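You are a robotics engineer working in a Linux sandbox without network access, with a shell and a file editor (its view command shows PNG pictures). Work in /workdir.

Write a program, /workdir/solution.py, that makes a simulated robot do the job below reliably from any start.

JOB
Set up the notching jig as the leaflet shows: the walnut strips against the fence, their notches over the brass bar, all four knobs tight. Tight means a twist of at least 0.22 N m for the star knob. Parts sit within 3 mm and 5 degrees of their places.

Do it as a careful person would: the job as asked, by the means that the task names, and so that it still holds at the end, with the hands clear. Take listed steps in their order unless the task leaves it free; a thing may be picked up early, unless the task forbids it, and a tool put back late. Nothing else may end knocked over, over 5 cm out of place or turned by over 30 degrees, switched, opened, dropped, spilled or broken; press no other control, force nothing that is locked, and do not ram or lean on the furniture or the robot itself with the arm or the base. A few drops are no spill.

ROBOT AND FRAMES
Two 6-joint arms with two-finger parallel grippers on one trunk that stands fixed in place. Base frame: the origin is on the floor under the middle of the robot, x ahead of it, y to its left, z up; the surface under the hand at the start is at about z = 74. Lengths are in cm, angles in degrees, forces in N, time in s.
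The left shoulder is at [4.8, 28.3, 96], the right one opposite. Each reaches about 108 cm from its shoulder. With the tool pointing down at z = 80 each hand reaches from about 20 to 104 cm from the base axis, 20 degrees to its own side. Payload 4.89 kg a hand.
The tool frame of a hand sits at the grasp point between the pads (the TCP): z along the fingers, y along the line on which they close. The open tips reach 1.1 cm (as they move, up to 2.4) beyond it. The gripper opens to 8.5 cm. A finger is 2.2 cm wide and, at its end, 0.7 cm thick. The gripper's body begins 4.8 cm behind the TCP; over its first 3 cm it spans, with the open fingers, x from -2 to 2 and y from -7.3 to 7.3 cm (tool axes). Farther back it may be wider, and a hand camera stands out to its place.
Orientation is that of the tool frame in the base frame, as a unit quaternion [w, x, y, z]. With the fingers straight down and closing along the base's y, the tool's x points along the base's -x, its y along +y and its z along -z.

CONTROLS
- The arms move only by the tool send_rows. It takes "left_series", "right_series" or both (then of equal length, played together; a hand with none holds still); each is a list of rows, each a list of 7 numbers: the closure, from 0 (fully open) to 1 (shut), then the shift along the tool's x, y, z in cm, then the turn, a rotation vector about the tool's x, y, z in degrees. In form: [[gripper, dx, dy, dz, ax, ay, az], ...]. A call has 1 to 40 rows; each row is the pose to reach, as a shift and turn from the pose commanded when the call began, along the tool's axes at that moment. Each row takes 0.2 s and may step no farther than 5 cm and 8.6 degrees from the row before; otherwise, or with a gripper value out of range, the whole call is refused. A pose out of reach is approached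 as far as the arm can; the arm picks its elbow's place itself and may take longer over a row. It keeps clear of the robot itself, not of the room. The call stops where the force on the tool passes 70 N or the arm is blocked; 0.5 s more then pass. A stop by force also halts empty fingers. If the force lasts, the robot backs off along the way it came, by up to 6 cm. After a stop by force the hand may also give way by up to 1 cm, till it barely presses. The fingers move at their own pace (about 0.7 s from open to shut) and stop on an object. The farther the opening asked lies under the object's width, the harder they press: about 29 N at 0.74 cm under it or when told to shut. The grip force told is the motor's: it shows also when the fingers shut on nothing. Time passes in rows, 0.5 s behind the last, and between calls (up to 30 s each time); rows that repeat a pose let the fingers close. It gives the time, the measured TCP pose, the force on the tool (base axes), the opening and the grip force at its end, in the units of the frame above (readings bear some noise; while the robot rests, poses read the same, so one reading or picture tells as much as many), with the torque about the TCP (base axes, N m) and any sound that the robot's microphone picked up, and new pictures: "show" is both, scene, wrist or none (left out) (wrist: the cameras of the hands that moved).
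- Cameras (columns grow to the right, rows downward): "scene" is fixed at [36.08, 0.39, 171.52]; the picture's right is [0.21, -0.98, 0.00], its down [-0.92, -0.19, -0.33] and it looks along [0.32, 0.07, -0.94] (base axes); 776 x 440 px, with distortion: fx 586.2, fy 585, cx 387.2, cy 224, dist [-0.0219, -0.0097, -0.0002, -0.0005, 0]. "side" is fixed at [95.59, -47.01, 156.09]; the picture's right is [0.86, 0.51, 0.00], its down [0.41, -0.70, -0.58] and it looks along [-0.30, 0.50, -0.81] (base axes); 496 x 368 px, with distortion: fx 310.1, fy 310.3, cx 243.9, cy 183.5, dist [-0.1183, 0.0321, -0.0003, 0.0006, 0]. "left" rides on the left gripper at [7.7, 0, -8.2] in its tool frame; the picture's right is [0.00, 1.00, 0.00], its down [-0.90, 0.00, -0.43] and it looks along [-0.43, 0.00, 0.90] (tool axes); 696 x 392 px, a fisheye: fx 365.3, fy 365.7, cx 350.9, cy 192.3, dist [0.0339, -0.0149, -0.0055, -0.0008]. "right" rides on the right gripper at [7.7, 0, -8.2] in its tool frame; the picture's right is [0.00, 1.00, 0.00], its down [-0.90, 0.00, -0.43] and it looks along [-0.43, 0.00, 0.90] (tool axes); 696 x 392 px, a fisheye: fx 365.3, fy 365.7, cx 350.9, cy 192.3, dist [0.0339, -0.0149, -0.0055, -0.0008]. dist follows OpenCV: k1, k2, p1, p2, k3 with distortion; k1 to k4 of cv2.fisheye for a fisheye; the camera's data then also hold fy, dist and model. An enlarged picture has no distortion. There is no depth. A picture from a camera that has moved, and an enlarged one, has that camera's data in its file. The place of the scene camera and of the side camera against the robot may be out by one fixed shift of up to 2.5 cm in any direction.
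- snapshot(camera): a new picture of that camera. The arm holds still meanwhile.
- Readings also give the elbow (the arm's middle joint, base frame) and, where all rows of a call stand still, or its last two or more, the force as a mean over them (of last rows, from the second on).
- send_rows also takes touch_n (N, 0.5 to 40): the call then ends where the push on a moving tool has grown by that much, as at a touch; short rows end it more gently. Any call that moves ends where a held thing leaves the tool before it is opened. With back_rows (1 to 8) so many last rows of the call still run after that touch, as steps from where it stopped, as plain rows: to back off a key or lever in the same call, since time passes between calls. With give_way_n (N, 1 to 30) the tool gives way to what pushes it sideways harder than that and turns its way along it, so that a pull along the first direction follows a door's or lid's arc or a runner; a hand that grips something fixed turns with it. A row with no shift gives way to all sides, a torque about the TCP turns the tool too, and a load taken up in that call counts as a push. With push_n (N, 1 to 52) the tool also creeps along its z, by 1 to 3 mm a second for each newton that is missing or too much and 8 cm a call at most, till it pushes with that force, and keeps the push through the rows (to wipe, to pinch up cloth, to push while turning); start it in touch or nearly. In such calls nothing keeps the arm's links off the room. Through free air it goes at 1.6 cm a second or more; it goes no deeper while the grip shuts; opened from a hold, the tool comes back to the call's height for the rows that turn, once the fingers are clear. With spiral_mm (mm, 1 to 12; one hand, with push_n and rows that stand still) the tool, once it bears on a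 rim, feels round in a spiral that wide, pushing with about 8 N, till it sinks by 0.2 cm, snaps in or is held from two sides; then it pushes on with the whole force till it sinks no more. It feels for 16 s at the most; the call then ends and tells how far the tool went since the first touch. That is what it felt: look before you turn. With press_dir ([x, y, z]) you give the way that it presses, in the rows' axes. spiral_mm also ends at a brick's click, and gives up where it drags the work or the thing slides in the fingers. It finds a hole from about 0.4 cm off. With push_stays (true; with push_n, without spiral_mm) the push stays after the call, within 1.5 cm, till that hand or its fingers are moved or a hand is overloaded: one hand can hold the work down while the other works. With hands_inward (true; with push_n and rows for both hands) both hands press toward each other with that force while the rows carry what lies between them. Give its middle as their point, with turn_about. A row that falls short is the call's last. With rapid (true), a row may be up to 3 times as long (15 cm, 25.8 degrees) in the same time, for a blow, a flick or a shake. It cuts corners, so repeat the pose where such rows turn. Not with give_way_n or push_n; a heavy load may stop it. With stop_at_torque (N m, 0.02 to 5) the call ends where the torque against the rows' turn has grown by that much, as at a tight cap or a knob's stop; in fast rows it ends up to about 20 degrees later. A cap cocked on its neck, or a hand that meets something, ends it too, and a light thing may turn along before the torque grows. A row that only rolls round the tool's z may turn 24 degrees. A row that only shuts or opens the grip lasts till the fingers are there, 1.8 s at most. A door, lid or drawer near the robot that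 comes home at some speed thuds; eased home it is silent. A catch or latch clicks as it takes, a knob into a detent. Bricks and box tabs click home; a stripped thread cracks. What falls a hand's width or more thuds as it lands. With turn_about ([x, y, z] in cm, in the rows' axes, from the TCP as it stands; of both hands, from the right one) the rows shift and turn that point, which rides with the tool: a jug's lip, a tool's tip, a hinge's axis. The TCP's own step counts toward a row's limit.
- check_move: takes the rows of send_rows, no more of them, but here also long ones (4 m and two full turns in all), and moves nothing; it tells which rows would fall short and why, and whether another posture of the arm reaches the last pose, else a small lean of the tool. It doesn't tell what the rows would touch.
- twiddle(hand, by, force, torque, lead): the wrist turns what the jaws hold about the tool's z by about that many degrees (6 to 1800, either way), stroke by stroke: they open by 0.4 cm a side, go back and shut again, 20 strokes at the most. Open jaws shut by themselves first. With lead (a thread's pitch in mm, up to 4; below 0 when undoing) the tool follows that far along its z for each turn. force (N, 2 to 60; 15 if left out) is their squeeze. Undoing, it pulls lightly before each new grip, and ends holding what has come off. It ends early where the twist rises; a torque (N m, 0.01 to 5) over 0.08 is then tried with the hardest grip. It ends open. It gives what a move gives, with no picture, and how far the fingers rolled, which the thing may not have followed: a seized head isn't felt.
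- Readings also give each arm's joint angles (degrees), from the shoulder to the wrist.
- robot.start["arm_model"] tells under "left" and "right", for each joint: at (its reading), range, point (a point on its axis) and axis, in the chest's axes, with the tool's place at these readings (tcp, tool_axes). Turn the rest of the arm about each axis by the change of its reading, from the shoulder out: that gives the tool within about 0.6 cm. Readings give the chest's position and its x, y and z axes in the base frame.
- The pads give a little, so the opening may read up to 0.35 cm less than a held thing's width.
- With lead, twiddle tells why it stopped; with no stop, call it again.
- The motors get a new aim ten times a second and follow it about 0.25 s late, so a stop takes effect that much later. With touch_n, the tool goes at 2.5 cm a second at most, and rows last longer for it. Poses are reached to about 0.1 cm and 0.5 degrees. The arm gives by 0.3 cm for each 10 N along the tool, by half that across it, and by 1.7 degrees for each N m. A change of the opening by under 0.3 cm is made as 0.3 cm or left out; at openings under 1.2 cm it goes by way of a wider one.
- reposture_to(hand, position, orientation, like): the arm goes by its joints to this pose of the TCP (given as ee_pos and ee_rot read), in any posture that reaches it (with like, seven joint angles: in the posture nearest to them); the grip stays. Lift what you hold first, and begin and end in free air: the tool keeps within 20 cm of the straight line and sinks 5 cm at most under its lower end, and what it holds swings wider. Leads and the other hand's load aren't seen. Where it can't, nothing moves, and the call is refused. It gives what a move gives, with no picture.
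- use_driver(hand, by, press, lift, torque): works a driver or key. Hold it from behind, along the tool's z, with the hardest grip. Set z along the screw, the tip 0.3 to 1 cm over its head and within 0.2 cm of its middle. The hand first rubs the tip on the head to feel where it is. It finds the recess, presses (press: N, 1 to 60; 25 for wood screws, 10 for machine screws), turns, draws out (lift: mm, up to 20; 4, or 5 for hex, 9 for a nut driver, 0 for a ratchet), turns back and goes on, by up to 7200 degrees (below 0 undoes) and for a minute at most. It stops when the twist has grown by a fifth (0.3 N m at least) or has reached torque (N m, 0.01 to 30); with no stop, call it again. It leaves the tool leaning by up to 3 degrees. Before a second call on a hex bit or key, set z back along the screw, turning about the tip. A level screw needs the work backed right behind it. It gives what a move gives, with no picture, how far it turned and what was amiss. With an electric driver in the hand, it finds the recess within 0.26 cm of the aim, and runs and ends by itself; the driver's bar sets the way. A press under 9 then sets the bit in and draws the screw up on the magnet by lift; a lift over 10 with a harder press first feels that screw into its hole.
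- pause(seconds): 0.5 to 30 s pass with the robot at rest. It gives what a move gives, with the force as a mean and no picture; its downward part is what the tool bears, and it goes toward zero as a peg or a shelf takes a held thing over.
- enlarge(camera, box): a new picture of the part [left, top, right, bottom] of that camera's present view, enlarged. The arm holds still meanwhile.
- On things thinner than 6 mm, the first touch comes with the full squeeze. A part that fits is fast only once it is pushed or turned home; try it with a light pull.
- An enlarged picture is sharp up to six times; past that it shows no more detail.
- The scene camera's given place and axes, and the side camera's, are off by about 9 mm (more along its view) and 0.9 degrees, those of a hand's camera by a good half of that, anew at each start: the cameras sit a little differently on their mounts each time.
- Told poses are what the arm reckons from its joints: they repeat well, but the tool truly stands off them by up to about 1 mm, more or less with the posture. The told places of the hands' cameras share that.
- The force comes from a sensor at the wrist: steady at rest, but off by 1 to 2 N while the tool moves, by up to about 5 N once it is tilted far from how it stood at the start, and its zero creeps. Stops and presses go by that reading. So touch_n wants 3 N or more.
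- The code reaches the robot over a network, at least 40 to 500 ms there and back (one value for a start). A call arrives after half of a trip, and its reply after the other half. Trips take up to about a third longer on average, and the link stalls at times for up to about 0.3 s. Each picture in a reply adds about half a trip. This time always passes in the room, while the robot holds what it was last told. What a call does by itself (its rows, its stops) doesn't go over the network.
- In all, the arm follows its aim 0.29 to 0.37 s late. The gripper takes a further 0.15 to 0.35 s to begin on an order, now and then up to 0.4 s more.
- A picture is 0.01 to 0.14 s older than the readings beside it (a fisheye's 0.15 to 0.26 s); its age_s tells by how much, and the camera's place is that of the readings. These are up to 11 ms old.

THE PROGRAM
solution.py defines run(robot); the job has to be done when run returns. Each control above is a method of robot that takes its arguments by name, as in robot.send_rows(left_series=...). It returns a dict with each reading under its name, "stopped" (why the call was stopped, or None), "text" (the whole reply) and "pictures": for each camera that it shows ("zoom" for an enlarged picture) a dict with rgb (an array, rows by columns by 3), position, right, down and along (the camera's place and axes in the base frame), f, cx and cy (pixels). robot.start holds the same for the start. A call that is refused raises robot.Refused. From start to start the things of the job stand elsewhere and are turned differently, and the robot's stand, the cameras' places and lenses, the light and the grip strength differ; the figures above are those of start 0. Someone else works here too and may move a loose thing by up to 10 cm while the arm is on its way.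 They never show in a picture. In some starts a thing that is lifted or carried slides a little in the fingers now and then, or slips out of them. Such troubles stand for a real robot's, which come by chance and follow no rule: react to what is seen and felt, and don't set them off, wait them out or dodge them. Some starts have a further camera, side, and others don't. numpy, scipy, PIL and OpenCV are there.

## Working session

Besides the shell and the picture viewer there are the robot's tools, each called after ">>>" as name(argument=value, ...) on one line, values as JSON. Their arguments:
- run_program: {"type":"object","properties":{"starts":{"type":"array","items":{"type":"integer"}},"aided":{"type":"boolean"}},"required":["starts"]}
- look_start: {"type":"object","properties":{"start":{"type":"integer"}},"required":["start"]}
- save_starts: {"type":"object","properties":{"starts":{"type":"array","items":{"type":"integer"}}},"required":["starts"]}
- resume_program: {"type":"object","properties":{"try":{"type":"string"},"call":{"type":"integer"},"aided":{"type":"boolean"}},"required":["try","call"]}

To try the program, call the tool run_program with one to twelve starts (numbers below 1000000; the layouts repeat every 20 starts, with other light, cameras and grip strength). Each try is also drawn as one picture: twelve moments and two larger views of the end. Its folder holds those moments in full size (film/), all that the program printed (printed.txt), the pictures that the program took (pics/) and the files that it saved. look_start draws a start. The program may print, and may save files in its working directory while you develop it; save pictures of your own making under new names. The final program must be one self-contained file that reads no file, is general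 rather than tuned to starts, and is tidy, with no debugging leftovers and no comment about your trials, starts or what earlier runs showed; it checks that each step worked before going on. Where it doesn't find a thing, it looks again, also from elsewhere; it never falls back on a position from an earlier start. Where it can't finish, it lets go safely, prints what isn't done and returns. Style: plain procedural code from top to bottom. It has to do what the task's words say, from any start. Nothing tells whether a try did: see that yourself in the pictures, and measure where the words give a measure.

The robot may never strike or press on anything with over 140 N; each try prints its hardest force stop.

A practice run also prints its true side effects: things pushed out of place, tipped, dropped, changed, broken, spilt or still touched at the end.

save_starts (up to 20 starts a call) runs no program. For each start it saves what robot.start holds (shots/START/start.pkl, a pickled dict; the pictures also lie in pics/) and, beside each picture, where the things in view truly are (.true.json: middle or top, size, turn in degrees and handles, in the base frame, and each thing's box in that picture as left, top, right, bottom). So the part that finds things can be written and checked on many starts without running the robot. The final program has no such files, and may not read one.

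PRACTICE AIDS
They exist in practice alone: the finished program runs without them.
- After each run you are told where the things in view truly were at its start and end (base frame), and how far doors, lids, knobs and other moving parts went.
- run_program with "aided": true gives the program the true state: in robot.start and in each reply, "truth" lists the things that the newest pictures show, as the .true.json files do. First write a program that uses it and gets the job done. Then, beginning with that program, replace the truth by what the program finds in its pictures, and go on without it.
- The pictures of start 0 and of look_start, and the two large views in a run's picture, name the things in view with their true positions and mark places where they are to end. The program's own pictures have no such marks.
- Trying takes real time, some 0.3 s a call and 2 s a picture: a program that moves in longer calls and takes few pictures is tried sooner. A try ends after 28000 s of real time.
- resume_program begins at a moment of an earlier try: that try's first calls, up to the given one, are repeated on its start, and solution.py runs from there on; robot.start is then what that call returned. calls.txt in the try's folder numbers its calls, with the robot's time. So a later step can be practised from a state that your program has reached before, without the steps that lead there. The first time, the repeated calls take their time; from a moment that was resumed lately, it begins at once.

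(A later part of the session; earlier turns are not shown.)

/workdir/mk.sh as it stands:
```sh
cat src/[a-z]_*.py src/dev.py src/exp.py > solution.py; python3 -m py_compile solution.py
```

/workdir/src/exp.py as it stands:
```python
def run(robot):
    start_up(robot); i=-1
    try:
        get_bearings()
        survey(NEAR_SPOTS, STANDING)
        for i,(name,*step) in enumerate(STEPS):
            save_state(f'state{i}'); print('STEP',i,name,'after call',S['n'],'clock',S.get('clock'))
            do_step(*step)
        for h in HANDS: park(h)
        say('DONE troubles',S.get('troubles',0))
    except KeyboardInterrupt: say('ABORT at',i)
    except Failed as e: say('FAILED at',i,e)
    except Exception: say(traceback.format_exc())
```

>>> run_program(starts=[40,43,45,102,124,145], aided=true)

```text
start 40: the program ran to its end; ended at 29 s after 17 calls; force stops 0; side effects: none; picture: runs/024_start40/film.png
truly, at the start (base frame, cm): notching board middle [69.5, 2.9, 77.3], turned -90.0 degrees; pine fence middle [54.9, 3.2, 75.6], turned -93.0 degrees; brass index bar middle [48.7, 25.8, 74.8], turned 139.0 degrees; walnut strip middle [69.5, 34.2, 75.7], turned 0.0 degrees; walnut strip middle [69.5, 30.6, 75.7], turned 0.0 degrees; walnut strip middle [69.5, 27.0, 75.7], turned 0.0 degrees; walnut strip middle [69.5, 23.4, 75.7], turned 0.0 degrees; hold-down arm middle [61.8, -24.4, 75.6], turned -147.0 degrees; hold-down arm middle [47.9, -10.2, 74.8], turned 14.0 degrees; star knob middle [83.5, -22.6, 75.2], turned -47.0 degrees; star knob middle [71.6, -22.5, 75.2], turned -89.0 degrees; star knob middle [77.0, -16.3, 75.2], turned 82.0 degrees; star knob middle [85.7, -30.7, 75.2], turned 58.0 degrees; leaflet middle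 [96.0, 3.6, 87.3], turned -88.0 degrees
truly, at the end (base frame, cm): notching board middle [69.5, 2.9, 77.3], turned -90.0 degrees; pine fence middle [54.9, 3.2, 75.6], turned -93.0 degrees; brass index bar middle [48.7, 25.8, 74.8], turned 139.0 degrees; walnut strip middle [69.5, 34.2, 75.7], turned 0.0 degrees; walnut strip middle [69.5, 30.6, 75.7], turned 0.0 degrees; walnut strip middle [69.5, 27.0, 75.7], turned 0.0 degrees; walnut strip middle [69.5, 23.4, 75.7], turned 0.0 degrees; hold-down arm middle [61.8, -24.4, 75.6], turned -147.0 degrees; hold-down arm middle [47.9, -10.2, 74.8], turned 14.0 degrees; star knob middle [83.5, -22.6, 75.2], turned -47.0 degrees; star knob middle [71.6, -22.5, 75.2], turned -89.0 degrees; star knob middle [77.0, -16.3, 75.2], turned 82.0 degrees; star knob middle [85.7, -30.7, 75.2], turned 58.0 degrees; leaflet middle [96.0, 3.6, 87.3], turned -88.0 degrees
Traceback (most recent call last):
  File "solution.py", line 1530, in run
    get_bearings()
    ~~~~~~~~~~~~^^
  File "solution.py", line 738, in get_bearings
    difference = -calibrate("right") + calibrate("left")
                  ~~~~~~~~~^^^^^^^^^
  File "solution.py", line 731, in calibrate
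    report("calibrated", "board", S["board"], share, views[0], extra=S["gain"][hand])  #dev
    ~~~~~~^^^^^^^^^^^^^^^^^^^^^^^^^^^^^^^^^^^^^^^^^^^^^^^^^^^^^^^^^^^^^^^^^^^^^^^^^^^
  File "solution.py", line 1515, in report
    print(f"{tag} #{S['n']} {kind} {fp(pose)} q={share:.2f}", ('d='+fp(chain(inverse(ref),pose))) if ref is not None else '', np.round(extra,2) if extra!='' else '', nearest_truth(kind,pose) if kind else '')
                                                                                                                                                   ^^^^^^^^^
ValueError: The truth value of an array with more than one element is ambiguous. Use a.any() or a.all()

start 43: the program ran to its end; ended at 29 s after 17 calls; force stops 0; side effects: none; picture: runs/024_start43/film.png
truly, at the start (base frame, cm): notching board middle [75.5, -12.2, 77.3], turned -90.0 degrees; pine fence middle [58.3, -11.9, 75.6], turned -73.0 degrees; brass index bar middle [57.5, 13.3, 75.5], turned 0.0 degrees; walnut strip middle [78.7, 21.8, 75.0], turned 0.0 degrees; walnut strip middle [74.5, 15.6, 75.7], turned 0.0 degrees; walnut strip middle [74.5, 12.0, 75.7], turned 0.0 degrees; walnut strip middle [74.5, 8.4, 75.7], turned 0.0 degrees; hold-down arm middle [62.7, -34.8, 74.8], turned -123.0 degrees; hold-down arm middle [53.5, -39.5, 74.8], turned 1.0 degrees; star knob middle [74.9, -34.9, 75.2], turned -78.0 degrees; star knob middle [75.2, -44.7, 75.2], turned -93.0 degrees; star knob middle [81.7, -33.4, 75.2], turned -101.0 degrees; star knob middle [86.7, -42.6, 75.2], turned 10.0 degrees; corner peg middle [66.7, -68.0, 76.2], turned -90.0 degrees; corner peg middle [71.2, -68.0, 76.2], turned -90.0 degrees
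truly, at the end (base frame, cm): notching board middle [75.5, -12.2, 77.3], turned -90.0 degrees; pine fence middle [58.3, -11.9, 75.6], turned -73.0 degrees; brass index bar middle [57.5, 13.3, 75.5], turned 0.0 degrees; walnut strip middle [78.7, 21.8, 75.0], turned 0.0 degrees; walnut strip middle [74.5, 15.6, 75.7], turned 0.0 degrees; walnut strip middle [74.5, 12.0, 75.7], turned 0.0 degrees; walnut strip middle [74.5, 8.4, 75.7], turned 0.0 degrees; hold-down arm middle [62.7, -34.8, 74.8], turned -123.0 degrees; hold-down arm middle [53.5, -39.5, 74.8], turned 1.0 degrees; star knob middle [74.9, -34.9, 75.2], turned -78.0 degrees; star knob middle [75.2, -44.7, 75.2], turned -93.0 degrees; star knob middle [81.7, -33.4, 75.2], turned -101.0 degrees; star knob middle [86.7, -42.6, 75.2], turned 10.0 degrees; leaflet middle [96.8, -17.1, 87.3], turned -95.0 degrees
Traceback (most recent call last):
  File "solution.py", line 1530, in run
    get_bearings()
    ~~~~~~~~~~~~^^
  File "solution.py", line 738, in get_bearings
    difference = -calibrate("right") + calibrate("left")
                  ~~~~~~~~~^^^^^^^^^
  File "solution.py", line 731, in calibrate
    report("calibrated", "board", S["board"], share, views[0], extra=S["gain"][hand])  #dev
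    ~~~~~~^^^^^^^^^^^^^^^^^^^^^^^^^^^^^^^^^^^^^^^^^^^^^^^^^^^^^^^^^^^^^^^^^^^^^^^^^^^
  File "solution.py", line 1515, in report
    print(f"{tag} #{S['n']} {kind} {fp(pose)} q={share:.2f}", ('d='+fp(chain(inverse(ref),pose))) if ref is not None else '', np.round(extra,2) if extra!='' else '', nearest_truth(kind,pose) if kind else '')
                                                                                                                                                   ^^^^^^^^^
ValueError: The truth value of an array with more than one element is ambiguous. Use a.any() or a.all()

start 45: the program ran to its end; ended at 27 s after 17 calls; force stops 0; side effects: none; picture: runs/024_start45/film.png
truly, at the start (base frame, cm): notching board middle [75.5, -7.2, 77.3], turned -90.0 degrees; pine fence middle [57.4, -7.2, 75.6], turned 83.0 degrees; brass index bar middle [52.3, 23.6, 74.8], turned -6.0 degrees; walnut strip middle [74.5, 24.2, 75.7], turned 0.0 degrees; walnut strip middle [74.5, 20.6, 75.7], turned 0.0 degrees; walnut strip middle [74.5, 17.0, 75.7], turned 0.0 degrees; walnut strip middle [74.5, 13.4, 75.7], turned 0.0 degrees; hold-down arm middle [68.9, -32.9, 75.6], turned -90.0 degrees; hold-down arm middle [58.4, -28.8, 74.8], turned 40.0 degrees; star knob middle [75.0, -27.5, 75.2], turned -106.0 degrees; star knob middle [75.5, -39.0, 75.2], turned 144.0 degrees; star knob middle [84.6, -30.9, 75.2], turned 113.0 degrees; star knob middle [81.7, -37.1, 75.2], turned -88.0 degrees; corner peg middle [66.7, -63.0, 76.2], turned -90.0 degrees; corner peg middle [71.2, -63.0, 76.2], turned -90.0 degrees; corner peg middle [75.7, -63.0, 76.2], turned -90.0 degrees
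truly, at the end (base frame, cm): notching board middle [75.5, -7.2, 77.3], turned -90.0 degrees; pine fence middle [57.4, -7.2, 75.6], turned 83.0 degrees; brass index bar middle [52.3, 23.6, 74.8], turned -6.0 degrees; walnut strip middle [74.5, 24.2, 75.7], turned 0.0 degrees; walnut strip middle [74.5, 20.6, 75.7], turned 0.0 degrees; walnut strip middle [74.5, 17.0, 75.7], turned 0.0 degrees; walnut strip middle [74.5, 13.4, 75.7], turned 0.0 degrees; hold-down arm middle [68.9, -32.9, 75.6], turned -90.0 degrees; hold-down arm middle [58.4, -28.8, 74.8], turned 40.0 degrees; star knob middle [75.0, -27.5, 75.2], turned -106.0 degrees; star knob middle [75.5, -39.0, 75.2], turned 144.0 degrees; star knob middle [84.6, -30.9, 75.2], turned 113.0 degrees; star knob middle [81.7, -37.1, 75.2], turned -88.0 degrees; leaflet middle [99.8, -10.9, 87.3], turned -87.0 degrees
Traceback (most recent call last):
  File "solution.py", line 1530, in run
    get_bearings()
    ~~~~~~~~~~~~^^
  File "solution.py", line 738, in get_bearings
    difference = -calibrate("right") + calibrate("left")
                  ~~~~~~~~~^^^^^^^^^
  File "solution.py", line 731, in calibrate
    report("calibrated", "board", S["board"], share, views[0], extra=S["gain"][hand])  #dev
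    ~~~~~~^^^^^^^^^^^^^^^^^^^^^^^^^^^^^^^^^^^^^^^^^^^^^^^^^^^^^^^^^^^^^^^^^^^^^^^^^^^
  File "solution.py", line 1515, in report
    print(f"{tag} #{S['n']} {kind} {fp(pose)} q={share:.2f}", ('d='+fp(chain(inverse(ref),pose))) if ref is not None else '', np.round(extra,2) if extra!='' else '', nearest_truth(kind,pose) if kind else '')
                                                                                                                                                   ^^^^^^^^^
ValueError: The truth value of an array with more than one element is ambiguous. Use a.any() or a.all()

start 102: the program ran to its end; ended at 27 s after 17 calls; force stops 0; side effects: none; picture: runs/024_start102/film.png
truly, at the start (base frame, cm): notching board middle [65.5, -12.2, 77.3], turned -90.0 degrees; pine fence middle [50.6, -15.4, 75.6], turned -81.0 degrees; brass index bar middle [41.3, 7.6, 74.8], turned -130.0 degrees; walnut strip middle [64.5, 19.2, 75.7], turned 0.0 degrees; walnut strip middle [64.5, 15.6, 75.7], turned 0.0 degrees; walnut strip middle [64.5, 12.0, 75.7], turned 0.0 degrees; walnut strip middle [64.5, 8.4, 75.7], turned 0.0 degrees; hold-down arm middle [57.6, -41.0, 75.6], turned -38.0 degrees; hold-down arm middle [48.8, -37.2, 74.8], turned -28.0 degrees; star knob middle [68.5, -37.9, 75.2], turned -96.0 degrees; star knob middle [66.6, -44.8, 75.2], turned 99.0 degrees; star knob middle [72.3, -32.2, 75.2], turned 83.0 degrees; star knob middle [82.8, -40.1, 75.2], turned 144.0 degrees; corner peg middle [65.7, -68.0, 76.2], turned -90.0 degrees; leaflet middle [87.8, -11.0, 87.3], turned -91.0 degrees; corner peg middle [61.2, -68.0, 76.2], turned -90.0 degrees
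truly, at the end (base frame, cm): notching board middle [65.5, -12.2, 77.3], turned -90.0 degrees; pine fence middle [50.6, -15.4, 75.6], turned -81.0 degrees; brass index bar middle [41.3, 7.6, 74.8], turned -130.0 degrees; walnut strip middle [64.5, 19.2, 75.7], turned 0.0 degrees; walnut strip middle [64.5, 15.6, 75.7], turned 0.0 degrees; walnut strip middle [64.5, 12.0, 75.7], turned 0.0 degrees; walnut strip middle [64.5, 8.4, 75.7], turned 0.0 degrees; hold-down arm middle [57.6, -41.0, 75.6], turned -38.0 degrees; hold-down arm middle [48.8, -37.2, 74.8], turned -28.0 degrees; star knob middle [68.5, -37.9, 75.2], turned -96.0 degrees; star knob middle [66.6, -44.8, 75.2], turned 99.0 degrees; star knob middle [72.3, -32.2, 75.2], turned 83.0 degrees; star knob middle [82.8, -40.1, 75.2], turned 144.0 degrees; leaflet middle [87.8, -11.0, 87.3], turned -91.0 degrees
Traceback (most recent call last):
  File "solution.py", line 1530, in run
    get_bearings()
    ~~~~~~~~~~~~^^
  File "solution.py", line 738, in get_bearings
    difference = -calibrate("right") + calibrate("left")
                  ~~~~~~~~~^^^^^^^^^
  File "solution.py", line 731, in calibrate
    report("calibrated", "board", S["board"], share, views[0], extra=S["gain"][hand])  #dev
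    ~~~~~~^^^^^^^^^^^^^^^^^^^^^^^^^^^^^^^^^^^^^^^^^^^^^^^^^^^^^^^^^^^^^^^^^^^^^^^^^^^
  File "solution.py", line 1515, in report
    print(f"{tag} #{S['n']} {kind} {fp(pose)} q={share:.2f}", ('d='+fp(chain(inverse(ref),pose))) if ref is not None else '', np.round(extra,2) if extra!='' else '', nearest_truth(kind,pose) if kind else '')
                                                                                                                                                   ^^^^^^^^^
ValueError: The truth value of an array with more than one element is ambiguous. Use a.any() or a.all()

start 124: the program ran to its end; ended at 27 s after 17 calls; force stops 0; side effects: none; picture: runs/024_start124/film.png
truly, at the start (base frame, cm): notching board middle [65.5, -2.2, 77.3], turned -90.0 degrees; pine fence middle [49.1, 1.2, 75.6], turned -84.0 degrees; brass index bar middle [41.7, 27.0, 74.8], turned -65.0 degrees; walnut strip middle [64.5, 29.2, 75.7], turned 0.0 degrees; walnut strip middle [64.5, 25.6, 75.7], turned 0.0 degrees; walnut strip middle [64.5, 22.0, 75.7], turned 0.0 degrees; walnut strip middle [64.5, 18.4, 75.7], turned 0.0 degrees; hold-down arm middle [47.3, -30.6, 74.8], turned 38.0 degrees; hold-down arm middle [50.5, -20.4, 74.8], turned 72.0 degrees; star knob middle [64.7, -28.5, 75.2], turned -15.0 degrees; star knob middle [71.2, -35.6, 75.2], turned -27.0 degrees; star knob middle [75.8, -26.2, 75.2], turned -73.0 degrees; star knob middle [88.7, -31.3, 75.2], turned -87.0 degrees; corner peg middle [61.2, -58.0, 76.2], turned -90.0 degrees; corner peg middle [56.7, -58.0, 76.2], turned -90.0 degrees; corner peg middle [65.7, -58.0, 76.2], turned -90.0 degrees
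truly, at the end (base frame, cm): notching board middle [65.5, -2.2, 77.3], turned -90.0 degrees; pine fence middle [49.1, 1.2, 75.6], turned -84.0 degrees; brass index bar middle [41.7, 27.0, 74.8], turned -65.0 degrees; walnut strip middle [64.5, 29.2, 75.7], turned 0.0 degrees; walnut strip middle [64.5, 25.6, 75.7], turned 0.0 degrees; walnut strip middle [64.5, 22.0, 75.7], turned 0.0 degrees; walnut strip middle [64.5, 18.4, 75.7], turned 0.0 degrees; hold-down arm middle [47.3, -30.6, 74.8], turned 38.0 degrees; hold-down arm middle [50.5, -20.4, 74.8], turned 72.0 degrees; star knob middle [64.7, -28.5, 75.2], turned -15.0 degrees; star knob middle [71.2, -35.6, 75.2], turned -27.0 degrees; star knob middle [75.8, -26.2, 75.2], turned -73.0 degrees; star knob middle [88.7, -31.3, 75.2], turned -87.0 degrees; leaflet middle [89.1, 1.2, 87.3], turned -87.0 degrees
Traceback (most recent call last):
  File "solution.py", line 1530, in run
    get_bearings()
    ~~~~~~~~~~~~^^
  File "solution.py", line 738, in get_bearings
    difference = -calibrate("right") + calibrate("left")
                  ~~~~~~~~~^^^^^^^^^
  File "solution.py", line 731, in calibrate
    report("calibrated", "board", S["board"], share, views[0], extra=S["gain"][hand])  #dev
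    ~~~~~~^^^^^^^^^^^^^^^^^^^^^^^^^^^^^^^^^^^^^^^^^^^^^^^^^^^^^^^^^^^^^^^^^^^^^^^^^^^
  File "solution.py", line 1515, in report
    print(f"{tag} #{S['n']} {kind} {fp(pose)} q={share:.2f}", ('d='+fp(chain(inverse(ref),pose))) if ref is not None else '', np.round(extra,2) if extra!='' else '', nearest_truth(kind,pose) if kind else '')
                                                                                                                                                   ^^^^^^^^^
ValueError: The truth value of an array with more than one element is ambiguous. Use a.any() or a.all()

start 145: the program ran to its end; ended at 29 s after 17 calls; force stops 0; side effects: none; picture: runs/024_start145/film.png
truly, at the start (base frame, cm): notching board middle [75.5, -7.2, 77.3], turned -90.0 degrees; pine fence middle [57.4, -7.2, 75.6], turned 83.0 degrees; brass index bar middle [52.3, 23.6, 74.8], turned -6.0 degrees; walnut strip middle [74.5, 24.2, 75.7], turned 0.0 degrees; walnut strip middle [74.5, 20.6, 75.7], turned 0.0 degrees; walnut strip middle [74.5, 17.0, 75.7], turned 0.0 degrees; walnut strip middle [74.5, 13.4, 75.7], turned 0.0 degrees; hold-down arm middle [68.9, -32.9, 75.6], turned -90.0 degrees; hold-down arm middle [58.4, -28.8, 74.8], turned 40.0 degrees; star knob middle [75.0, -27.5, 75.2], turned -106.0 degrees; star knob middle [75.5, -39.0, 75.2], turned 144.0 degrees; star knob middle [84.6, -30.9, 75.2], turned 113.0 degrees; star knob middle [81.7, -37.1, 75.2], turned -88.0 degrees
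truly, at the end (base frame, cm): notching board middle [75.5, -7.2, 77.3], turned -90.0 degrees; pine fence middle [57.4, -7.2, 75.6], turned 83.0 degrees; brass index bar middle [52.3, 23.6, 74.8], turned -6.0 degrees; walnut strip middle [74.5, 24.2, 75.7], turned 0.0 degrees; walnut strip middle [74.5, 20.6, 75.7], turned 0.0 degrees; walnut strip middle [74.5, 17.0, 75.7], turned 0.0 degrees; walnut strip middle [74.5, 13.4, 75.7], turned 0.0 degrees; hold-down arm middle [68.9, -32.9, 75.6], turned -90.0 degrees; hold-down arm middle [58.4, -28.8, 74.8], turned 40.0 degrees; star knob middle [75.0, -27.5, 75.2], turned -106.0 degrees; star knob middle [75.5, -39.0, 75.2], turned 144.0 degrees; star knob middle [84.6, -30.9, 75.2], turned 113.0 degrees; star knob middle [81.7, -37.1, 75.2], turned -88.0 degrees; leaflet middle [99.8, -10.9, 87.3], turned -87.0 degrees
Traceback (most recent call last):
  File "solution.py", line 1530, in run
    get_bearings()
    ~~~~~~~~~~~~^^
  File "solution.py", line 738, in get_bearings
    difference = -calibrate("right") + calibrate("left")
                  ~~~~~~~~~^^^^^^^^^
  File "solution.py", line 731, in calibrate
    report("calibrated", "board", S["board"], share, views[0], extra=S["gain"][hand])  #dev
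    ~~~~~~^^^^^^^^^^^^^^^^^^^^^^^^^^^^^^^^^^^^^^^^^^^^^^^^^^^^^^^^^^^^^^^^^^^^^^^^^^^
  File "solution.py", line 1515, in report
    print(f"{tag} #{S['n']} {kind} {fp(pose)} q={share:.2f}", ('d='+fp(chain(inverse(ref),pose))) if ref is not None else '', np.round(extra,2) if extra!='' else '', nearest_truth(kind,pose) if kind else '')
                                                                                                                                                   ^^^^^^^^^
ValueError: The truth value of an array with more than one element is ambiguous. Use a.any() or a.all()
```

```bash
cd /workdir; ls runs | tail -9; sed -i "s/if extra!='' else ''/if not isinstance(extra,str) else ''/" src/dev.py; sh mk.sh
```

```text
020_start9
021_start4
021_start40
024_start102
024_start124
024_start145
024_start40
024_start43
024_start45
```

>>> run_program(starts=[40,43,45,102,124,145], aided=true)

```text
start 40: the program ran to its end; ended at 1093 s after 435 calls; force stops 0; side effects: none; picture: runs/025_start40/film.png
truly, at the start (base frame, cm): notching board middle [69.5, 2.9, 77.3], turned -90.0 degrees; pine fence middle [54.9, 3.2, 75.6], turned -93.0 degrees; brass index bar middle [48.7, 25.8, 74.8], turned 139.0 degrees; walnut strip middle [69.5, 34.2, 75.7], turned 0.0 degrees; walnut strip middle [69.5, 30.6, 75.7], turned 0.0 degrees; walnut strip middle [69.5, 27.0, 75.7], turned 0.0 degrees; walnut strip middle [69.5, 23.4, 75.7], turned 0.0 degrees; hold-down arm middle [61.8, -24.4, 75.6], turned -147.0 degrees; hold-down arm middle [47.9, -10.2, 74.8], turned 14.0 degrees; star knob middle [83.5, -22.6, 75.2], turned -47.0 degrees; star knob middle [71.6, -22.5, 75.2], turned -89.0 degrees; star knob middle [77.0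, -16.3, 75.2], turned 82.0 degrees; star knob middle [85.7, -30.7, 75.2], turned 58.0 degrees; leaflet middle [96.0, 3.6, 87.3], turned -88.0 degrees
truly, at the end (base frame, cm): notching board middle [69.3, 2.7, 77.3], turned -90.0 degrees; pine fence middle [74.9, 2.7, 77.6], turned -90.0 degrees; brass index bar middle [69.7, 2.7, 76.0], turned 90.0 degrees; walnut strip middle [71.1, 2.7, 77.0], turned -90.0 degrees; walnut strip middle [72.5, 2.7, 77.0], turned -90.0 degrees; walnut strip middle [71.8, 2.7, 77.0], turned -90.0 degrees; walnut strip middle [70.4, 2.7, 77.0], turned -90.0 degrees; hold-down arm middle [67.8, -4.5, 77.6], turned -90.0 degrees; hold-down arm middle [67.8, 9.9, 77.6], turned -90.0 degrees; star knob middle [67.3, 9.9, 80.4], turned -77.0 degrees; star knob middle [74.9, 13.9, 80.4], turned -68.0 degrees; star knob middle [74.9, -8.5, 80.4], turned 35.0 degrees; star knob middle [67.3, -4.5, 80.4], turned -30.0 degrees; corner peg middle [61.7, -53.0, 76.2], turned -90.0 degrees; corner peg middle [66.2, -53.0, 76.2], turned -90.0 degrees; numbered cross strip middle [56.2, -64.5, 75.6], turned -90.0 degrees
DONE troubles 0

start 43: the program ran to its end; ended at 1103 s after 432 calls; force stops 0; side effects: none; picture: runs/025_start43/film.png
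truly, at the start (base frame, cm): notching board middle [75.5, -12.2, 77.3], turned -90.0 degrees; pine fence middle [58.3, -11.9, 75.6], turned -73.0 degrees; brass index bar middle [57.5, 13.3, 75.5], turned 0.0 degrees; walnut strip middle [78.7, 21.8, 75.0], turned 0.0 degrees; walnut strip middle [74.5, 15.6, 75.7], turned 0.0 degrees; walnut strip middle [74.5, 12.0, 75.7], turned 0.0 degrees; walnut strip middle [74.5, 8.4, 75.7], turned 0.0 degrees; hold-down arm middle [62.7, -34.8, 74.8], turned -123.0 degrees; hold-down arm middle [53.5, -39.5, 74.8], turned 1.0 degrees; star knob middle [74.9, -34.9, 75.2], turned -78.0 degrees; star knob middle [75.2, -44.7, 75.2], turned -93.0 degrees; star knob middle [81.7, -33.4, 75.2], turned -101.0 degrees; star knob middle [86.7, -42.6, 75.2], turned 10.0 degrees; corner peg middle [66.7, -68.0, 76.2], turned -90.0 degrees; corner peg middle [71.2, -68.0, 76.2], turned -90.0 degrees
truly, at the end (base frame, cm): notching board middle [75.3, -12.5, 77.3], turned -90.0 degrees; pine fence middle [81.0, -12.5, 77.6], turned 90.0 degrees; brass index bar middle [75.8, -12.5, 76.0], turned 90.0 degrees; walnut strip middle [77.1, -12.5, 77.0], turned -90.0 degrees; walnut strip middle [78.5, -12.5, 77.0], turned -90.0 degrees; walnut strip middle [77.8, -12.5, 77.0], turned -90.0 degrees; walnut strip middle [76.4, -12.5, 77.0], turned -90.0 degrees; hold-down arm middle [73.8, -5.3, 77.6], turned -90.0 degrees; hold-down arm middle [73.8, -19.8, 77.6], turned -90.0 degrees; star knob middle [81.0, -23.7, 80.4], turned -95.0 degrees; star knob middle [80.9, -1.3, 80.4], turned -16.0 degrees; star knob middle [73.4, -19.7, 80.4], turned -104.0 degrees; star knob middle [73.3, -5.3, 80.4], turned -28.0 degrees; corner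 peg middle [66.7, -68.0, 76.2], turned -90.0 degrees; corner peg middle [71.2, -68.0, 76.2], turned -90.0 degrees; corner peg middle [75.7, -68.0, 76.2], turned -90.0 degrees
DONE troubles 0

start 45: the program ran to its end; ended at 1155 s after 478 calls; force stops 0; side effects: none; picture: runs/025_start45/film.png
truly, at the start (base frame, cm): notching board middle [75.5, -7.2, 77.3], turned -90.0 degrees; pine fence middle [57.4, -7.2, 75.6], turned 83.0 degrees; brass index bar middle [52.3, 23.6, 74.8], turned -6.0 degrees; walnut strip middle [74.5, 24.2, 75.7], turned 0.0 degrees; walnut strip middle [74.5, 20.6, 75.7], turned 0.0 degrees; walnut strip middle [74.5, 17.0, 75.7], turned 0.0 degrees; walnut strip middle [74.5, 13.4, 75.7], turned 0.0 degrees; hold-down arm middle [68.9, -32.9, 75.6], turned -90.0 degrees; hold-down arm middle [58.4, -28.8, 74.8], turned 40.0 degrees; star knob middle [75.0, -27.5, 75.2], turned -106.0 degrees; star knob middle [75.5, -39.0, 75.2], turned 144.0 degrees; star knob middle [84.6, -30.9, 75.2], turned 113.0 degrees; star knob middle [81.7, -37.1, 75.2], turned -88.0 degrees; corner peg middle [66.7, -63.0, 76.2], turned -90.0 degrees; corner peg middle [71.2, -63.0, 76.2], turned -90.0 degrees; corner peg middle [75.7, -63.0, 76.2], turned -90.0 degrees
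truly, at the end (base frame, cm): notching board middle [74.9, -7.4, 77.3], turned -91.0 degrees; pine fence middle [80.5, -7.5, 77.6], turned 89.0 degrees; brass index bar middle [75.3, -7.4, 76.0], turned 89.0 degrees; walnut strip middle [75.9, -7.4, 77.0], turned -91.0 degrees; walnut strip middle [78.0, -7.4, 77.0], turned -91.0 degrees; walnut strip middle [77.3, -7.4, 77.0], turned -91.0 degrees; walnut strip middle [76.6, -7.4, 77.0], turned -91.0 degrees; hold-down arm middle [73.3, -14.6, 77.6], turned -91.0 degrees; hold-down arm middle [73.5, -0.1, 77.6], turned -91.0 degrees; star knob middle [80.3, -18.7, 80.4], turned 147.0 degrees; star knob middle [73.0, -0.1, 80.4], turned 154.0 degrees; star knob middle [72.8, -14.5, 80.4], turned 81.0 degrees; star knob middle [80.7, 3.7, 80.4], turned -74.0 degrees; corner peg middle [66.7, -63.0, 76.2], turned -90.0 degrees; corner peg middle [71.2, -63.0, 76.2], turned -90.0 degrees; corner peg middle [75.7, -63.0, 76.2], turned -90.0 degrees
DONE troubles 1

start 102: the program ran to its end; ended at 1073 s after 437 calls; force stops 0; side effects: none; picture: runs/025_start102/film.png
truly, at the start (base frame, cm): notching board middle [65.5, -12.2, 77.3], turned -90.0 degrees; pine fence middle [50.6, -15.4, 75.6], turned -81.0 degrees; brass index bar middle [41.3, 7.6, 74.8], turned -130.0 degrees; walnut strip middle [64.5, 19.2, 75.7], turned 0.0 degrees; walnut strip middle [64.5, 15.6, 75.7], turned 0.0 degrees; walnut strip middle [64.5, 12.0, 75.7], turned 0.0 degrees; walnut strip middle [64.5, 8.4, 75.7], turned 0.0 degrees; hold-down arm middle [57.6, -41.0, 75.6], turned -38.0 degrees; hold-down arm middle [48.8, -37.2, 74.8], turned -28.0 degrees; star knob middle [68.5, -37.9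, 75.2], turned -96.0 degrees; star knob middle [66.6, -44.8, 75.2], turned 99.0 degrees; star knob middle [72.3, -32.2, 75.2], turned 83.0 degrees; star knob middle [82.8, -40.1, 75.2], turned 144.0 degrees; corner peg middle [65.7, -68.0, 76.2], turned -90.0 degrees; leaflet middle [87.8, -11.0, 87.3], turned -91.0 degrees; corner peg middle [61.2, -68.0, 76.2], turned -90.0 degrees
truly, at the end (base frame, cm): notching board middle [65.3, -12.5, 77.3], turned -90.0 degrees; pine fence middle [70.9, -12.4, 77.6], turned -90.0 degrees; brass index bar middle [65.7, -12.5, 76.0], turned -90.0 degrees; walnut strip middle [66.4, -12.4, 77.0], turned -90.0 degrees; walnut strip middle [68.5, -12.4, 77.0], turned -90.0 degrees; walnut strip middle [67.8, -12.4, 77.0], turned -90.0 degrees; walnut strip middle [67.1, -12.4, 77.0], turned -90.0 degrees; hold-down arm middle [63.9, -19.7, 77.6], turned -90.0 degrees; hold-down arm middle [63.8, -5.3, 77.6], turned -90.0 degrees; star knob middle [71.0, -23.7, 80.4], turned -93.0 degrees; star knob middle [63.4, -19.7, 80.4], turned 141.0 degrees; star knob middle [70.9, -1.3, 80.4], turned 106.0 degrees; star knob middle [63.3, -5.3, 80.4], turned 94.0 degrees; corner peg middle [56.7, -68.0, 76.2], turned -90.0 degrees; corner peg middle [61.2, -68.0, 76.2], turned -90.0 degrees; corner peg middle [65.7, -68.0, 76.2], turned -90.0 degrees
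DONE troubles 0

start 124: the program ran to its end; ended at 1092 s after 436 calls; force stops 0; side effects: none; picture: runs/025_start124/film.png
truly, at the start (base frame, cm): notching board middle [65.5, -2.2, 77.3], turned -90.0 degrees; pine fence middle [49.1, 1.2, 75.6], turned -84.0 degrees; brass index bar middle [41.7, 27.0, 74.8], turned -65.0 degrees; walnut strip middle [64.5, 29.2, 75.7], turned 0.0 degrees; walnut strip middle [64.5, 25.6, 75.7], turned 0.0 degrees; walnut strip middle [64.5, 22.0, 75.7], turned 0.0 degrees; walnut strip middle [64.5, 18.4, 75.7], turned 0.0 degrees; hold-down arm middle [47.3, -30.6, 74.8], turned 38.0 degrees; hold-down arm middle [50.5, -20.4, 74.8], turned 72.0 degrees; star knob middle [64.7, -28.5, 75.2], turned -15.0 degrees; star knob middle [71.2, -35.6, 75.2], turned -27.0 degrees; star knob middle [75.8, -26.2, 75.2], turned -73.0 degrees; star knob middle [88.7, -31.3, 75.2], turned -87.0 degrees; corner peg middle [61.2, -58.0, 76.2], turned -90.0 degrees; corner peg middle [56.7, -58.0, 76.2], turned -90.0 degrees; corner peg middle [65.7, -58.0, 76.2], turned -90.0 degrees
truly, at the end (base frame, cm): notching board middle [65.3, -2.4, 77.3], turned -90.0 degrees; pine fence middle [71.0, -2.4, 77.6], turned -90.0 degrees; brass index bar middle [65.7, -2.4, 76.0], turned -91.0 degrees; walnut strip middle [66.4, -2.4, 77.0], turned -90.0 degrees; walnut strip middle [68.5, -2.4, 77.0], turned -90.0 degrees; walnut strip middle [67.1, -2.4, 77.0], turned -90.0 degrees; walnut strip middle [67.8, -2.4, 77.0], turned -90.0 degrees; hold-down arm middle [63.8, -9.5, 77.6], turned -90.0 degrees; hold-down arm middle [63.9, 4.8, 77.6], turned -91.0 degrees; star knob middle [71.0, 8.8,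 80.4], turned -8.0 degrees; star knob middle [63.3, -9.6, 80.4], turned -92.0 degrees; star knob middle [63.4, 4.8, 80.4], turned -79.0 degrees; star knob middle [70.9, -13.6, 80.4], turned -146.0 degrees; corner peg middle [56.7, -58.0, 76.2], turned -90.0 degrees; corner peg middle [61.2, -58.0, 76.2], turned -90.0 degrees; corner peg middle [65.7, -58.0, 76.2], turned -90.0 degrees
DONE troubles 0

start 145: the program ran to its end; ended at 1341 s after 520 calls; force stops 0; side effects: none; picture: runs/025_start145/film.png
truly, at the start (base frame, cm): notching board middle [75.5, -7.2, 77.3], turned -90.0 degrees; pine fence middle [57.4, -7.2, 75.6], turned 83.0 degrees; brass index bar middle [52.3, 23.6, 74.8], turned -6.0 degrees; walnut strip middle [74.5, 24.2, 75.7], turned 0.0 degrees; walnut strip middle [74.5, 20.6, 75.7], turned 0.0 degrees; walnut strip middle [74.5, 17.0, 75.7], turned 0.0 degrees; walnut strip middle [74.5, 13.4, 75.7], turned 0.0 degrees; hold-down arm middle [68.9, -32.9, 75.6], turned -90.0 degrees; hold-down arm middle [58.4, -28.8, 74.8], turned 40.0 degrees; star knob middle [75.0, -27.5, 75.2], turned -106.0 degrees; star knob middle [75.5, -39.0, 75.2], turned 144.0 degrees; star knob middle [84.6, -30.9, 75.2], turned 113.0 degrees; star knob middle [81.7, -37.1, 75.2], turned -88.0 degrees
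truly, at the end (base frame, cm): notching board middle [75.4, -7.3, 77.3], turned -90.0 degrees; pine fence middle [81.0, -7.4, 77.6], turned 90.0 degrees; brass index bar middle [74.0, -7.3, 76.6], turned -90.0 degrees; walnut strip middle [77.9, -7.3, 77.0], turned -90.0 degrees; walnut strip middle [76.5, -7.3, 77.0], turned -90.0 degrees; walnut strip middle [77.2, -7.3, 77.0], turned -90.0 degrees; walnut strip middle [78.6, -7.3, 77.0], turned -90.0 degrees; hold-down arm middle [73.9, -14.6, 77.6], turned -91.0 degrees; hold-down arm middle [73.9, -0.2, 77.6], turned -90.0 degrees; star knob middle [73.4, -14.5, 80.4], turned -79.0 degrees; star knob middle [81.0, -18.5, 80.4], turned 147.0 degrees; star knob middle [73.4, -0.1, 80.4], turned 163.0 degrees; star knob middle [81.0, 3.9, 80.4], turned -75.0 degrees; corner peg middle [66.7, -63.0, 76.2], turned -90.0 degrees; corner peg middle [71.2, -63.0, 76.2], turned -90.0 degrees; corner peg middle [75.7, -63.0, 76.2], turned -90.0 degrees
DONE troubles 4
```

```bash
cd /workdir; awk '/^STEP 3/,/^STEP 6/' runs/025_start145/log.txt | grep -v TRUE | grep -vE '^  #.* send . +p.*\) *$' | cut -c1-230 | head -120; grep -E '^(Trouble|The )' runs/025_start145/log.txt runs/025_start45/log.txt
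```

```text
STEP 3 the brass bar after call 163 clock 421.9
seen bar [(0.51, [52.0, 24.0]), (0.36, [57.0, 18.0]), (0.33, [76.0, -7.0])]
  #164 425.7 send r  p[ 50.08 -46.06 103.94] y-0.2 l0.3 F[-0.5 -0.1  0.3] T[0.01, -0.04, -0.01] g8.48/0.0 
  #165 428.1 send l  p[52.48 23.61 97.31] y-0.1 l10.1 F[ 0.6  0.1 -1.3] T[-0.02, 0.15, 0.01] g8.53/0.1 
  #167 435.4 send l {'touch_n': 8} p[52.71 22.9  85.04] y-49.9 l0.1 F[-0.1 -0.5  0.5] T[0.08, -0.01, 0.02] g8.53/0.2 
  #169 439.5 send l {'touch_n': 8} p[52.76 24.22 85.07] y50.1 l0.2 F[ 0.2 -0.7 -0.3] T[0.1, 0.03, 0.01] g8.53/0.1 
look #170 bar [52.27 23.57 75.63] y83.59 t[26.54 -0.07] q=0.87  [ 0.99 26.54] ERR[-0.03 -0.03 -0.02] -0
  #171 444.6 send l {'touch_n': 8} p[51.49 23.65 81.24] y83.5 l0.1 F[ 0.3 -0.1  0.5] T[0.02, 0.04, 0.01] g3.32/0.0 
still #172 bar [52.27 23.57 75.63] y83.59 t[26.54 -0.07] q=0.78   ERR[-0.03 -0.03 -0.02] -0
  #173 447.7 send l {'touch_n': 4} p[51.52 23.64 77.5 ] y83.5 l0.1 F[ 0.2 -0.1  0.6] T[0.01, 0.03, 0.01] g3.32/0.0 
  #174 449.5 send l  p[51.57 23.64 77.65] y83.5 l0.3 F[ 0.6 -0.3  4.3] T[0.03, -0.01, 0.03] g0.64/26.3 
  #175 450.8 send l  p[51.49 23.65 77.86] y83.5 l0.1 F[ 0.3  0.2 -1.1] T[-0.03, 0.04, 0.0] g0.6/25.6 
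  #176 452.4 send l {'touch_n': 6} p[51.48 23.66 79.56] y83.5 l0.3 F[-0.3  0.  -0.6] T[0.01, -0.05, -0.02] g0.6/26.1 
  #177 457.9 send l  p[75.95 -7.29 82.87] y0.2 l0.5 F[-1.6 -0.5  3. ] T[0.02, -0.03, 0.0] g0.6/25.6 
hover #178 board [75.45 -7.33 76.03] y-0.07 t[-0. -0.] q=1.00 d=[-0.04 -0.05  0.  ] y-0.07 t[-0. -0.]  ERR[-0.05 -0.03  0.03] -0
held #179 bar [76.97 -7.18 80.64] y0.93 t[ 0.33 12.07] q=0.90 d=[ 1.04  0.11 -0.38] y0.70 t[ 0.21 11.61]  ERR[ 0.97  0.22 -0.21] 1
  #180 459.7 send l  p[74.36 -7.37 82.9 ] y-0.8 l11.6 F[-0.5  0.4  0.7] T[-0.03, -0.06, -0.01] g0.6/25.4 
  #181 462.8 send l {'touch_n': 4} p[74.41 -7.41 80.15] y-0.8 l11.6 F[-0.3 -0.7  0.7] T[0.11, -0.03, 0.02] g0.6/26.0 stopped in row 12 (left hand): TOUCH'
lowered #181  [ 0.03 -0.    1.35] y-0.03 t[-0.19  0.03] q=0.00   
  #182 464.0 send l  p[74.41 -7.42 80.54] y-0.8 l11.6 F[-0.3 -0.2  0. ] T[0.04, -0.06, 0.01] g0.6/25.7 
  #183 466.1 send l {'touch_n': 6} p[74.44 -7.44 83.4 ] y-0.8 l11.6 F[-0.3  0.2  0.1] T[-0.03, -0.04, -0.02] g0.6/26.0 
  #184 468.1 send l  p[74.23 -7.39 97.61] y-0.1 l0.4 F[ 0.2 -0.5 -0.7] T[0.08, 0.03, -0.02] g0.6/25.9 
board #185 board [75.47 -7.31 76.03] y-0.07 t[-0. -0.] q=1.00 d=[ 0.02  0.02 -0.  ] y0.00 t[-0. -0.]  ERR[-0.03 -0.01  0.03] -0
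  #186 471.3 send l  p[74.42 -7.36 82.98] y-0.9 l11.3 F[-0.1  0.3  0.8] T[-0.03, -0.01, 0.01] g0.6/25.7 
held #187 bar [76.06 -7.29 80.79] y0.19 t[ 0.11 -1.  ] q=0.90 d=[ 0.19 -0.   -0.21] y0.39 t[ 0.17 -1.37]  ERR[ 0.96  0.11 -0.26] 2
  #188 472.6 send l  p[74.2  -7.41 83.27] y-0.8 l10.6 F[0.  0.1 0.5] T[0.0, 0.0, -0.01] g0.6/25.6 
  #189 476.2 send l {'touch_n': 4} p[74.29 -7.36 80.05] y-1.4 l10.1 F[-0.3  0.4  0.8] T[-0.04, -0.02, -0.01] g0.6/26.0 stopped in row 14 (left hand): TOUCH'
lowered #189  [0.02 0.01 1.  ] y-0.23 t[-0.06  0.15] q=0.00   
  #190 494.0 send l {'push_n': 8, 'spiral_mm': 2} p[74.74 -7.32 79.18] y0.9 l7.9 F[ 3.8 -1.9  8. ] T[-0.09, 0.02, -0.08] g0.6/25.9 the left tool went since the first touch: [0.38, 0.09, -0.82]
lowered #190  [0.38 0.1  0.07] y2.05 t[-0.32  2.36] q=0.00   
  #191 496.1 send l  p[74.73 -7.32 79.18] y0.9 l7.9 F[-0.2  0.3  0.8] T[-0.04, -0.04, -0.01] g1.81/0.1 
  #192 497.7 send l  p[74.03 -7.21 85.56] y1.3 l7.9 F[ 0.1 -0.1  0.3] T[0.02, 0.01, -0.01] g1.81/0.0 
  #193 499.6 send l  p[74.01 -7.21 85.53] y1.3 l7.6 F[-0.5  0.   0.5] T[0.0, -0.08, -0.01] g8.53/0.1 
  #194 501.6 send l  p[74.33 -7.29 97.65] y0.1 l0.3 F[-0.2 -0.2 -0.3] T[0.05, -0.02, -0.01] g8.53/0.1 
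board #195 board [75.47 -7.35 76.02] y-0.09 t[-0. -0.] q=0.97 d=[-0.   -0.04 -0.  ] y-0.03 t[ 0. -0.]  ERR[-0.03 -0.05  0.02] -0
check #195 bar [75.91 -7.32 76.83] y-1.34 t[-0.02 -0.  ] q=0.60 d=[0.05 0.03 0.  ] y-1.25 t[-0.01 -0.  ] 0.93 ERR[ 0.81 -0.02 -0.52] -1
STEP 4 strip 1 after call 195 clock 501.6
seen strip [(0.75, [74.0, 13.0]), (0.73, [74.0, 24.0]), (0.72, [74.0, 17.0]), (0.68, [74.0, 20.0])]
  #196 504.6 send l  p[74.84 13.23 97.57] y-0.0 l10.0 F[ 1.2 -0.4 -0.8] T[0.06, 0.19, -0.02] g8.53/0.0 
  #198 511.5 send l {'touch_n': 8} p[73.78 14.12 90.38] y-49.9 l0.3 F[ 0.5 -0.1  0.6] T[0.01, 0.07, 0.0] g8.53/0.0 
  #200 515.6 send l {'touch_n': 8} p[73.82 12.47 90.39] y49.8 l0.0 F[ 0.1  0.3 -0.1] T[-0.04, 0.02, -0.01] g8.53/0.1 
look #201 strip [74.48 13.35 76.74] y179.99 t[ 1.03 -0.09] q=0.88  [0.96 1.03] ERR[-0.02 -0.05  0.04] -0
  #202 522.6 send l {'touch_n': 8} p[70.53 13.28 82.17] y0.3 l0.2 F[ 0.1 -0.2  0.2] T[0.03, 0.01, 0.01] g1.92/0.1 
still #203 strip [74.48 13.35 76.74] y179.99 t[ 1.03 -0.09] q=0.97   ERR[-0.02 -0.05  0.04] -0
  #204 525.9 send l {'touch_n': 4} p[70.48 13.3  78.1 ] y-0.2 l0.1 F[-0.3  0.   0.4] T[-0.01, -0.04, 0.01] g1.92/0.0 
  #205 527.5 send l  p[70.47 13.3  78.09] y-0.2 l0.1 F[-0.1  0.1  0.5] T[0.0, -0.01, 0.03] g0.69/27.0 
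  #206 528.8 send l  p[70.46 13.31 78.46] y-0.2 l0.1 F[-0.1 -0.3 -0.2] T[0.06, -0.01, 0.01] g0.69/26.4 
  #207 530.4 send l {'touch_n': 6} p[70.44 13.32 80.13] y-0.2 l0.1 F[-0.4 -0.3  0.1] T[0.05, -0.04, -0.02] g0.69/26.9 
  #208 535.1 send l  p[75.08 -3.35 81.65] y-89.8 l0.4 F[-0.1 -0.2  0.4] T[0.03, -0.02, 0.01] g0.69/26.3 
hover #209 board [75.46 -7.35 76.03] y-0.13 t[-0. -0.] q=0.86 d=[-0.  0.  0.] y-0.03 t[-0.  0.]  ERR[-0.04 -0.05  0.03] -0
held #210 strip [75.14 -7.43 80.19] y-89.82 t[0.46 0.89] q=1.00 d=[ 0.08  0.03 -0.11] y0.02 t[0.05 0.81]  ERR[ 0.04 -0.03 -0.11] 0
  #211 536.6 send l  p[75.1  -3.25 81.67] y-90.4 l0.7 F[-0.1 -0.3  0.6] T[0.06, -0.02, 0.0] g0.69/26.6 
  #212 539.3 send l {'touch_n': 4} p[75.02 -3.26 79.66] y-90.0 l0.8 F[ 0.2 -0.4  0.3] T[0.08, 0.02, 0.0] g0.69/27.1 stopped in row 9 (left hand): TOUCH'
lowered #212  [ 0.01 -0.01  0.24] y0.15 t[-0.11  0.  ] q=0.00   
  #213 540.9 send l  p[75.02 -3.26 79.68] y-90.2 l0.8 F[ 0.1 -0.5  0.8] T[0.09, 0.01, 0.0] g1.27/0.0 
  #214 542.8 send l  p[75.02 -3.16 86.1 ] y-90.2 l0.8 F[-0.3 -0.5  0.1] T[0.08, -0.03, -0.02] g1.27/0.1 
  #215 546.2 send l  p[72.99 -7.36 80.65] y-0.2 l0.3 F[ 0.2 -0.4  0. ] T[0.06, 0.02, 0.01] g5.0/0.1 
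  #216 548.0 send l {'touch_n': 4} p[73.11 -7.38 78.27] y-0.2 l0.3 F[-0.2  0.1  0.7] T[-0.02, -0.03, 0.01] g5.0/0.1 
  #217 552.0 send l {'touch_n': 3} p[77.14 -7.32 78.35] y0.2 l0.5 F[-1.5  0.   0. ] T[-0.01, -0.1, -0.03] g5.0/0.2 stopped in row 15 (left hand): TOUCH'
pushed #217  [1.68 0.03 2.32] y0.35 t[   0.   -179.88] q=0.00   
  #218 553.9 send l  p[76.59 -7.36 86.02] y-0.2 l0.4 F[-0.3  0.2  0. ] T[-0.02, -0.04, -0.02] g5.0/0.1 
  #219 555.5 send l  p[76.58 -7.36 86.01] y-0.2 l0.4 F[-0.3  0.2 -0.4] T[-0.02, -0.05, -0.01] g8.53/0.0 
  #220 557.6 send l  p[74.39 -7.28 97.64] y-0.2 l0.3 F[-0.1 -0.2 -0.7] T[0.02, -0.02, -0.01] g8.48/0.0 
board #221 board [75.48 -7.35 76.02] y-0.05 t[-0. -0.] q=0.94 d=[ 0.02  0.   -0.  ] y0.08 t[-0. -0.]  ERR[-0.02 -0.05  0.02] -0
check #221 strip [78.63 -7.31 78.01] y89.92 t[-0.04  0.  ] q=1.00 d=[ 0.04 -0.01 -0.01] y-0.03 t[-0.03  0.  ] 1.0 ERR[ 0.03 -0.01  0.01] -0
STEP 5 strip 2 after call 221 clock 557.6
seen strip [(0.73, [74.0, 24.0]), (0.72, [74.0, 17.0]), (0.68, [74.0, 20.0])]
  #222 561.0 send l  p[74.68 24.13 97.61] y-0.0 l10.1 F[ 0.6 -0.5 -0.9] T[0.09, 0.11, -0.02] g8.48/0.0 
  #224 567.9 send l {'touch_n': 8} p[73.82 25.09 90.42] y-49.8 l0.2 F[ 0.1 -0.3  0.2] T[0.06, 0.01, 0.01] g8.48/0.0 
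  #226 572.0 send l {'touch_n': 8} p[73.86 23.36 90.4 ] y50.1 l0.1 F[0.3 0.4 0.3] T[-0.05, 0.04, 0.0] g8.48/0.1 
look #227 strip [74.48 24.16 76.71] y179.99 t[ 0.43 -0.03] q=0.88  [0.97 0.43] ERR[-0.02 -0.04  0.01] -0
  #228 579.0 send l {'touch_n': 8} p[70.42 24.16 82.18] y-0.1 l0.1 F[ 0.6 -0.1  0.6] T[0.02, 0.09, 0.01] g1.92/0.0 
still #229 strip [74.48 24.16 76.71] y179.99 t[ 0.43 -0.03] q=0.91   ERR[-0.02 -0.04  0.01] -0
  #230 582.3 send l {'touch_n': 4} p[70.54 24.14 77.97] y-0.1 l0.1 F[-0.2 -0.1  0.2] T[0.01, -0.03, 0.01] g1.92/0.0 
  #231 584.1 send l  p[70.54 24.13 77.96] y-0.1 l0.1 F[-0.4 -0.1  0.3] T[0.02, -0.01, 0.02] g0.69/26.9 
  #232 585.4 send l  p[70.53 24.12 78.36] y-0.1 l0.1 F[ 0.5 -0.6 -0.4] T[0.1, 0.09, 0.0] g0.69/26.4 
  #233 587.0 send l {'touch_n': 6} p[70.5  24.13 80.03] y-0.1 l0.1 F[ 0.  -0.5  0. ] T[0.07, 0.01, -0.01] g0.69/26.8 
  #234 591.7 send l  p[75.19 -3.38 81.49] y-89.8 l0.3 F[0.  0.1 0.4] T[-0.01, 0.0, 0.0] g0.69/26.5 
hover #235 board [75.45 -7.35 76.02] y-0.07 t[-0. -0.] q=0.82 d=[-0.03  0.    0.  ] y-0.02 t[-0.  0.]  ERR[-0.05 -0.05  0.02] -0
held #236 strip [75.24 -7.4  80.16] y-89.75 t[0.03 1.16] q=1.00 d=[ 0.02  0.03 -0.07] y0.09 t[-0.05  0.92]  ERR[ 0.04 -0.1  -0.04] 0
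  #237 593.2 send l  p[75.04 -3.25 81.65] y-90.2 l1.1 F[ 0.2  0.1 -0.1] T[-0.02, 0.02, -0.01] g0.69/26.1 
  #238 595.9 send l {'touch_n': 4} p[75.   -3.33 79.61] y-90.2 l1.1 F[ 0.6 -0.2  0.9] T[0.04, 0.03, 0.03] g0.69/27.1 stopped in row 10 (left hand): TOUCH'
lowered #238  [ 0.03 -0.02  0.34] y-0.00 t[ 0.02 -0.14] q=0.00   
  #239 613.3 send l {'push_n': 8, 'spiral_mm': 2} p[75.07 -3.25 79.5 ] y-89.6 l1.1 F[-2.3  0.   8.2] T[-0.13, 0.06, -0.05] g0.69/27.0 the left tool went since the first touch: [0.05, 0.08, -0.08]
lowered #239  [-0.05  0.09  0.23] y0.56 t[ 0.02 -0.13] q=0.00   
  #240 615.4 send l  p[75.08 -3.24 79.5 ] y-89.5 l1.1 F[ 0.2 -0.6  1.3] T[0.09, 0.03, 0.0] g1.32/0.0 
  #241 617.0 send l  p[75.09 -3.13 85.56] y-90.0 l1.0 F[ 0.1 -0.5 -0.1] T[0.07, 0.01, -0.02] g1.32/0.1 
  #242 620.5 send l  p[73.03 -7.37 80.66] y-0.3 l0.1 F[ 0.8 -0.5 -0.1] T[0.07, 0.11, 0.0] g5.0/0.1 
  #243 622.3 send l {'touch_n': 4} p[73.03 -7.36 78.31] y0.2 l0.1 F[0.1 0.  1.1] T[0.0, 0.02, 0.0] g5.0/0.1 
  #244 625.9 send l {'touch_n': 3} p[76.45 -7.37 78.31] y-0.3 l0.5 F[-0.9 -0.2  0.5] T[0.04, -0.01, 0.01] g5.0/0.1 stopped in row 13 (left hand): TOUCH'
pushed #244  [ 1.   -0.02  2.29] y-0.27 t[   0.   -179.99] q=0.00   
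  #245 627.8 send l  p[75.9  -7.31 86.07] y-0.3 l0.1 F[0.1 0.3 0.2] T[-0.03, 0.02, -0.02] g5.0/0.0 
  #246 629.4 send l  p[75.9  -7.3  86.06] y0.2 l0.1 F[0.3 0.1 0.2] T[-0.01, 0.04, -0.02] g8.53/0.1 
  #247 631.5 send l  p[74.37 -7.25 97.61] y-0.3 l0.1 F[ 0.4 -0.6  0. ] T[0.1, 0.05, -0.01] g8.53/0.0 
board #248 board [75.46 -7.34 76.02] y-0.05 t[-0. -0.] q=0.97 d=[0.01 0.01 0.  ] y0.02 t[0. 0.]  ERR[-0.04 -0.04  0.02] -0
check #248 strip [77.93 -7.33 78.02] y89.86 t[-0.03 -0.  ] q=0.87 d=[ 0.01 -0.02 -0.  ] y-0.09 t[-0.02 -0.  ] 1.0 ERR[ 0.03 -0.03  0.02] -0
STEP 6 strip 3 after call 248 clock 631.5
runs/025_start145/log.txt:Trouble: the arm is no longer where it was seen.
runs/025_start145/log.txt:Trouble: the knob is no longer between the fingers.
runs/025_start145/log.txt:Trouble: the knob is no longer between the fingers.
runs/025_start145/log.txt:Trouble: the knob is no longer between the fingers.
runs/025_start45/log.txt:Trouble: the fingers missed the bar.
```

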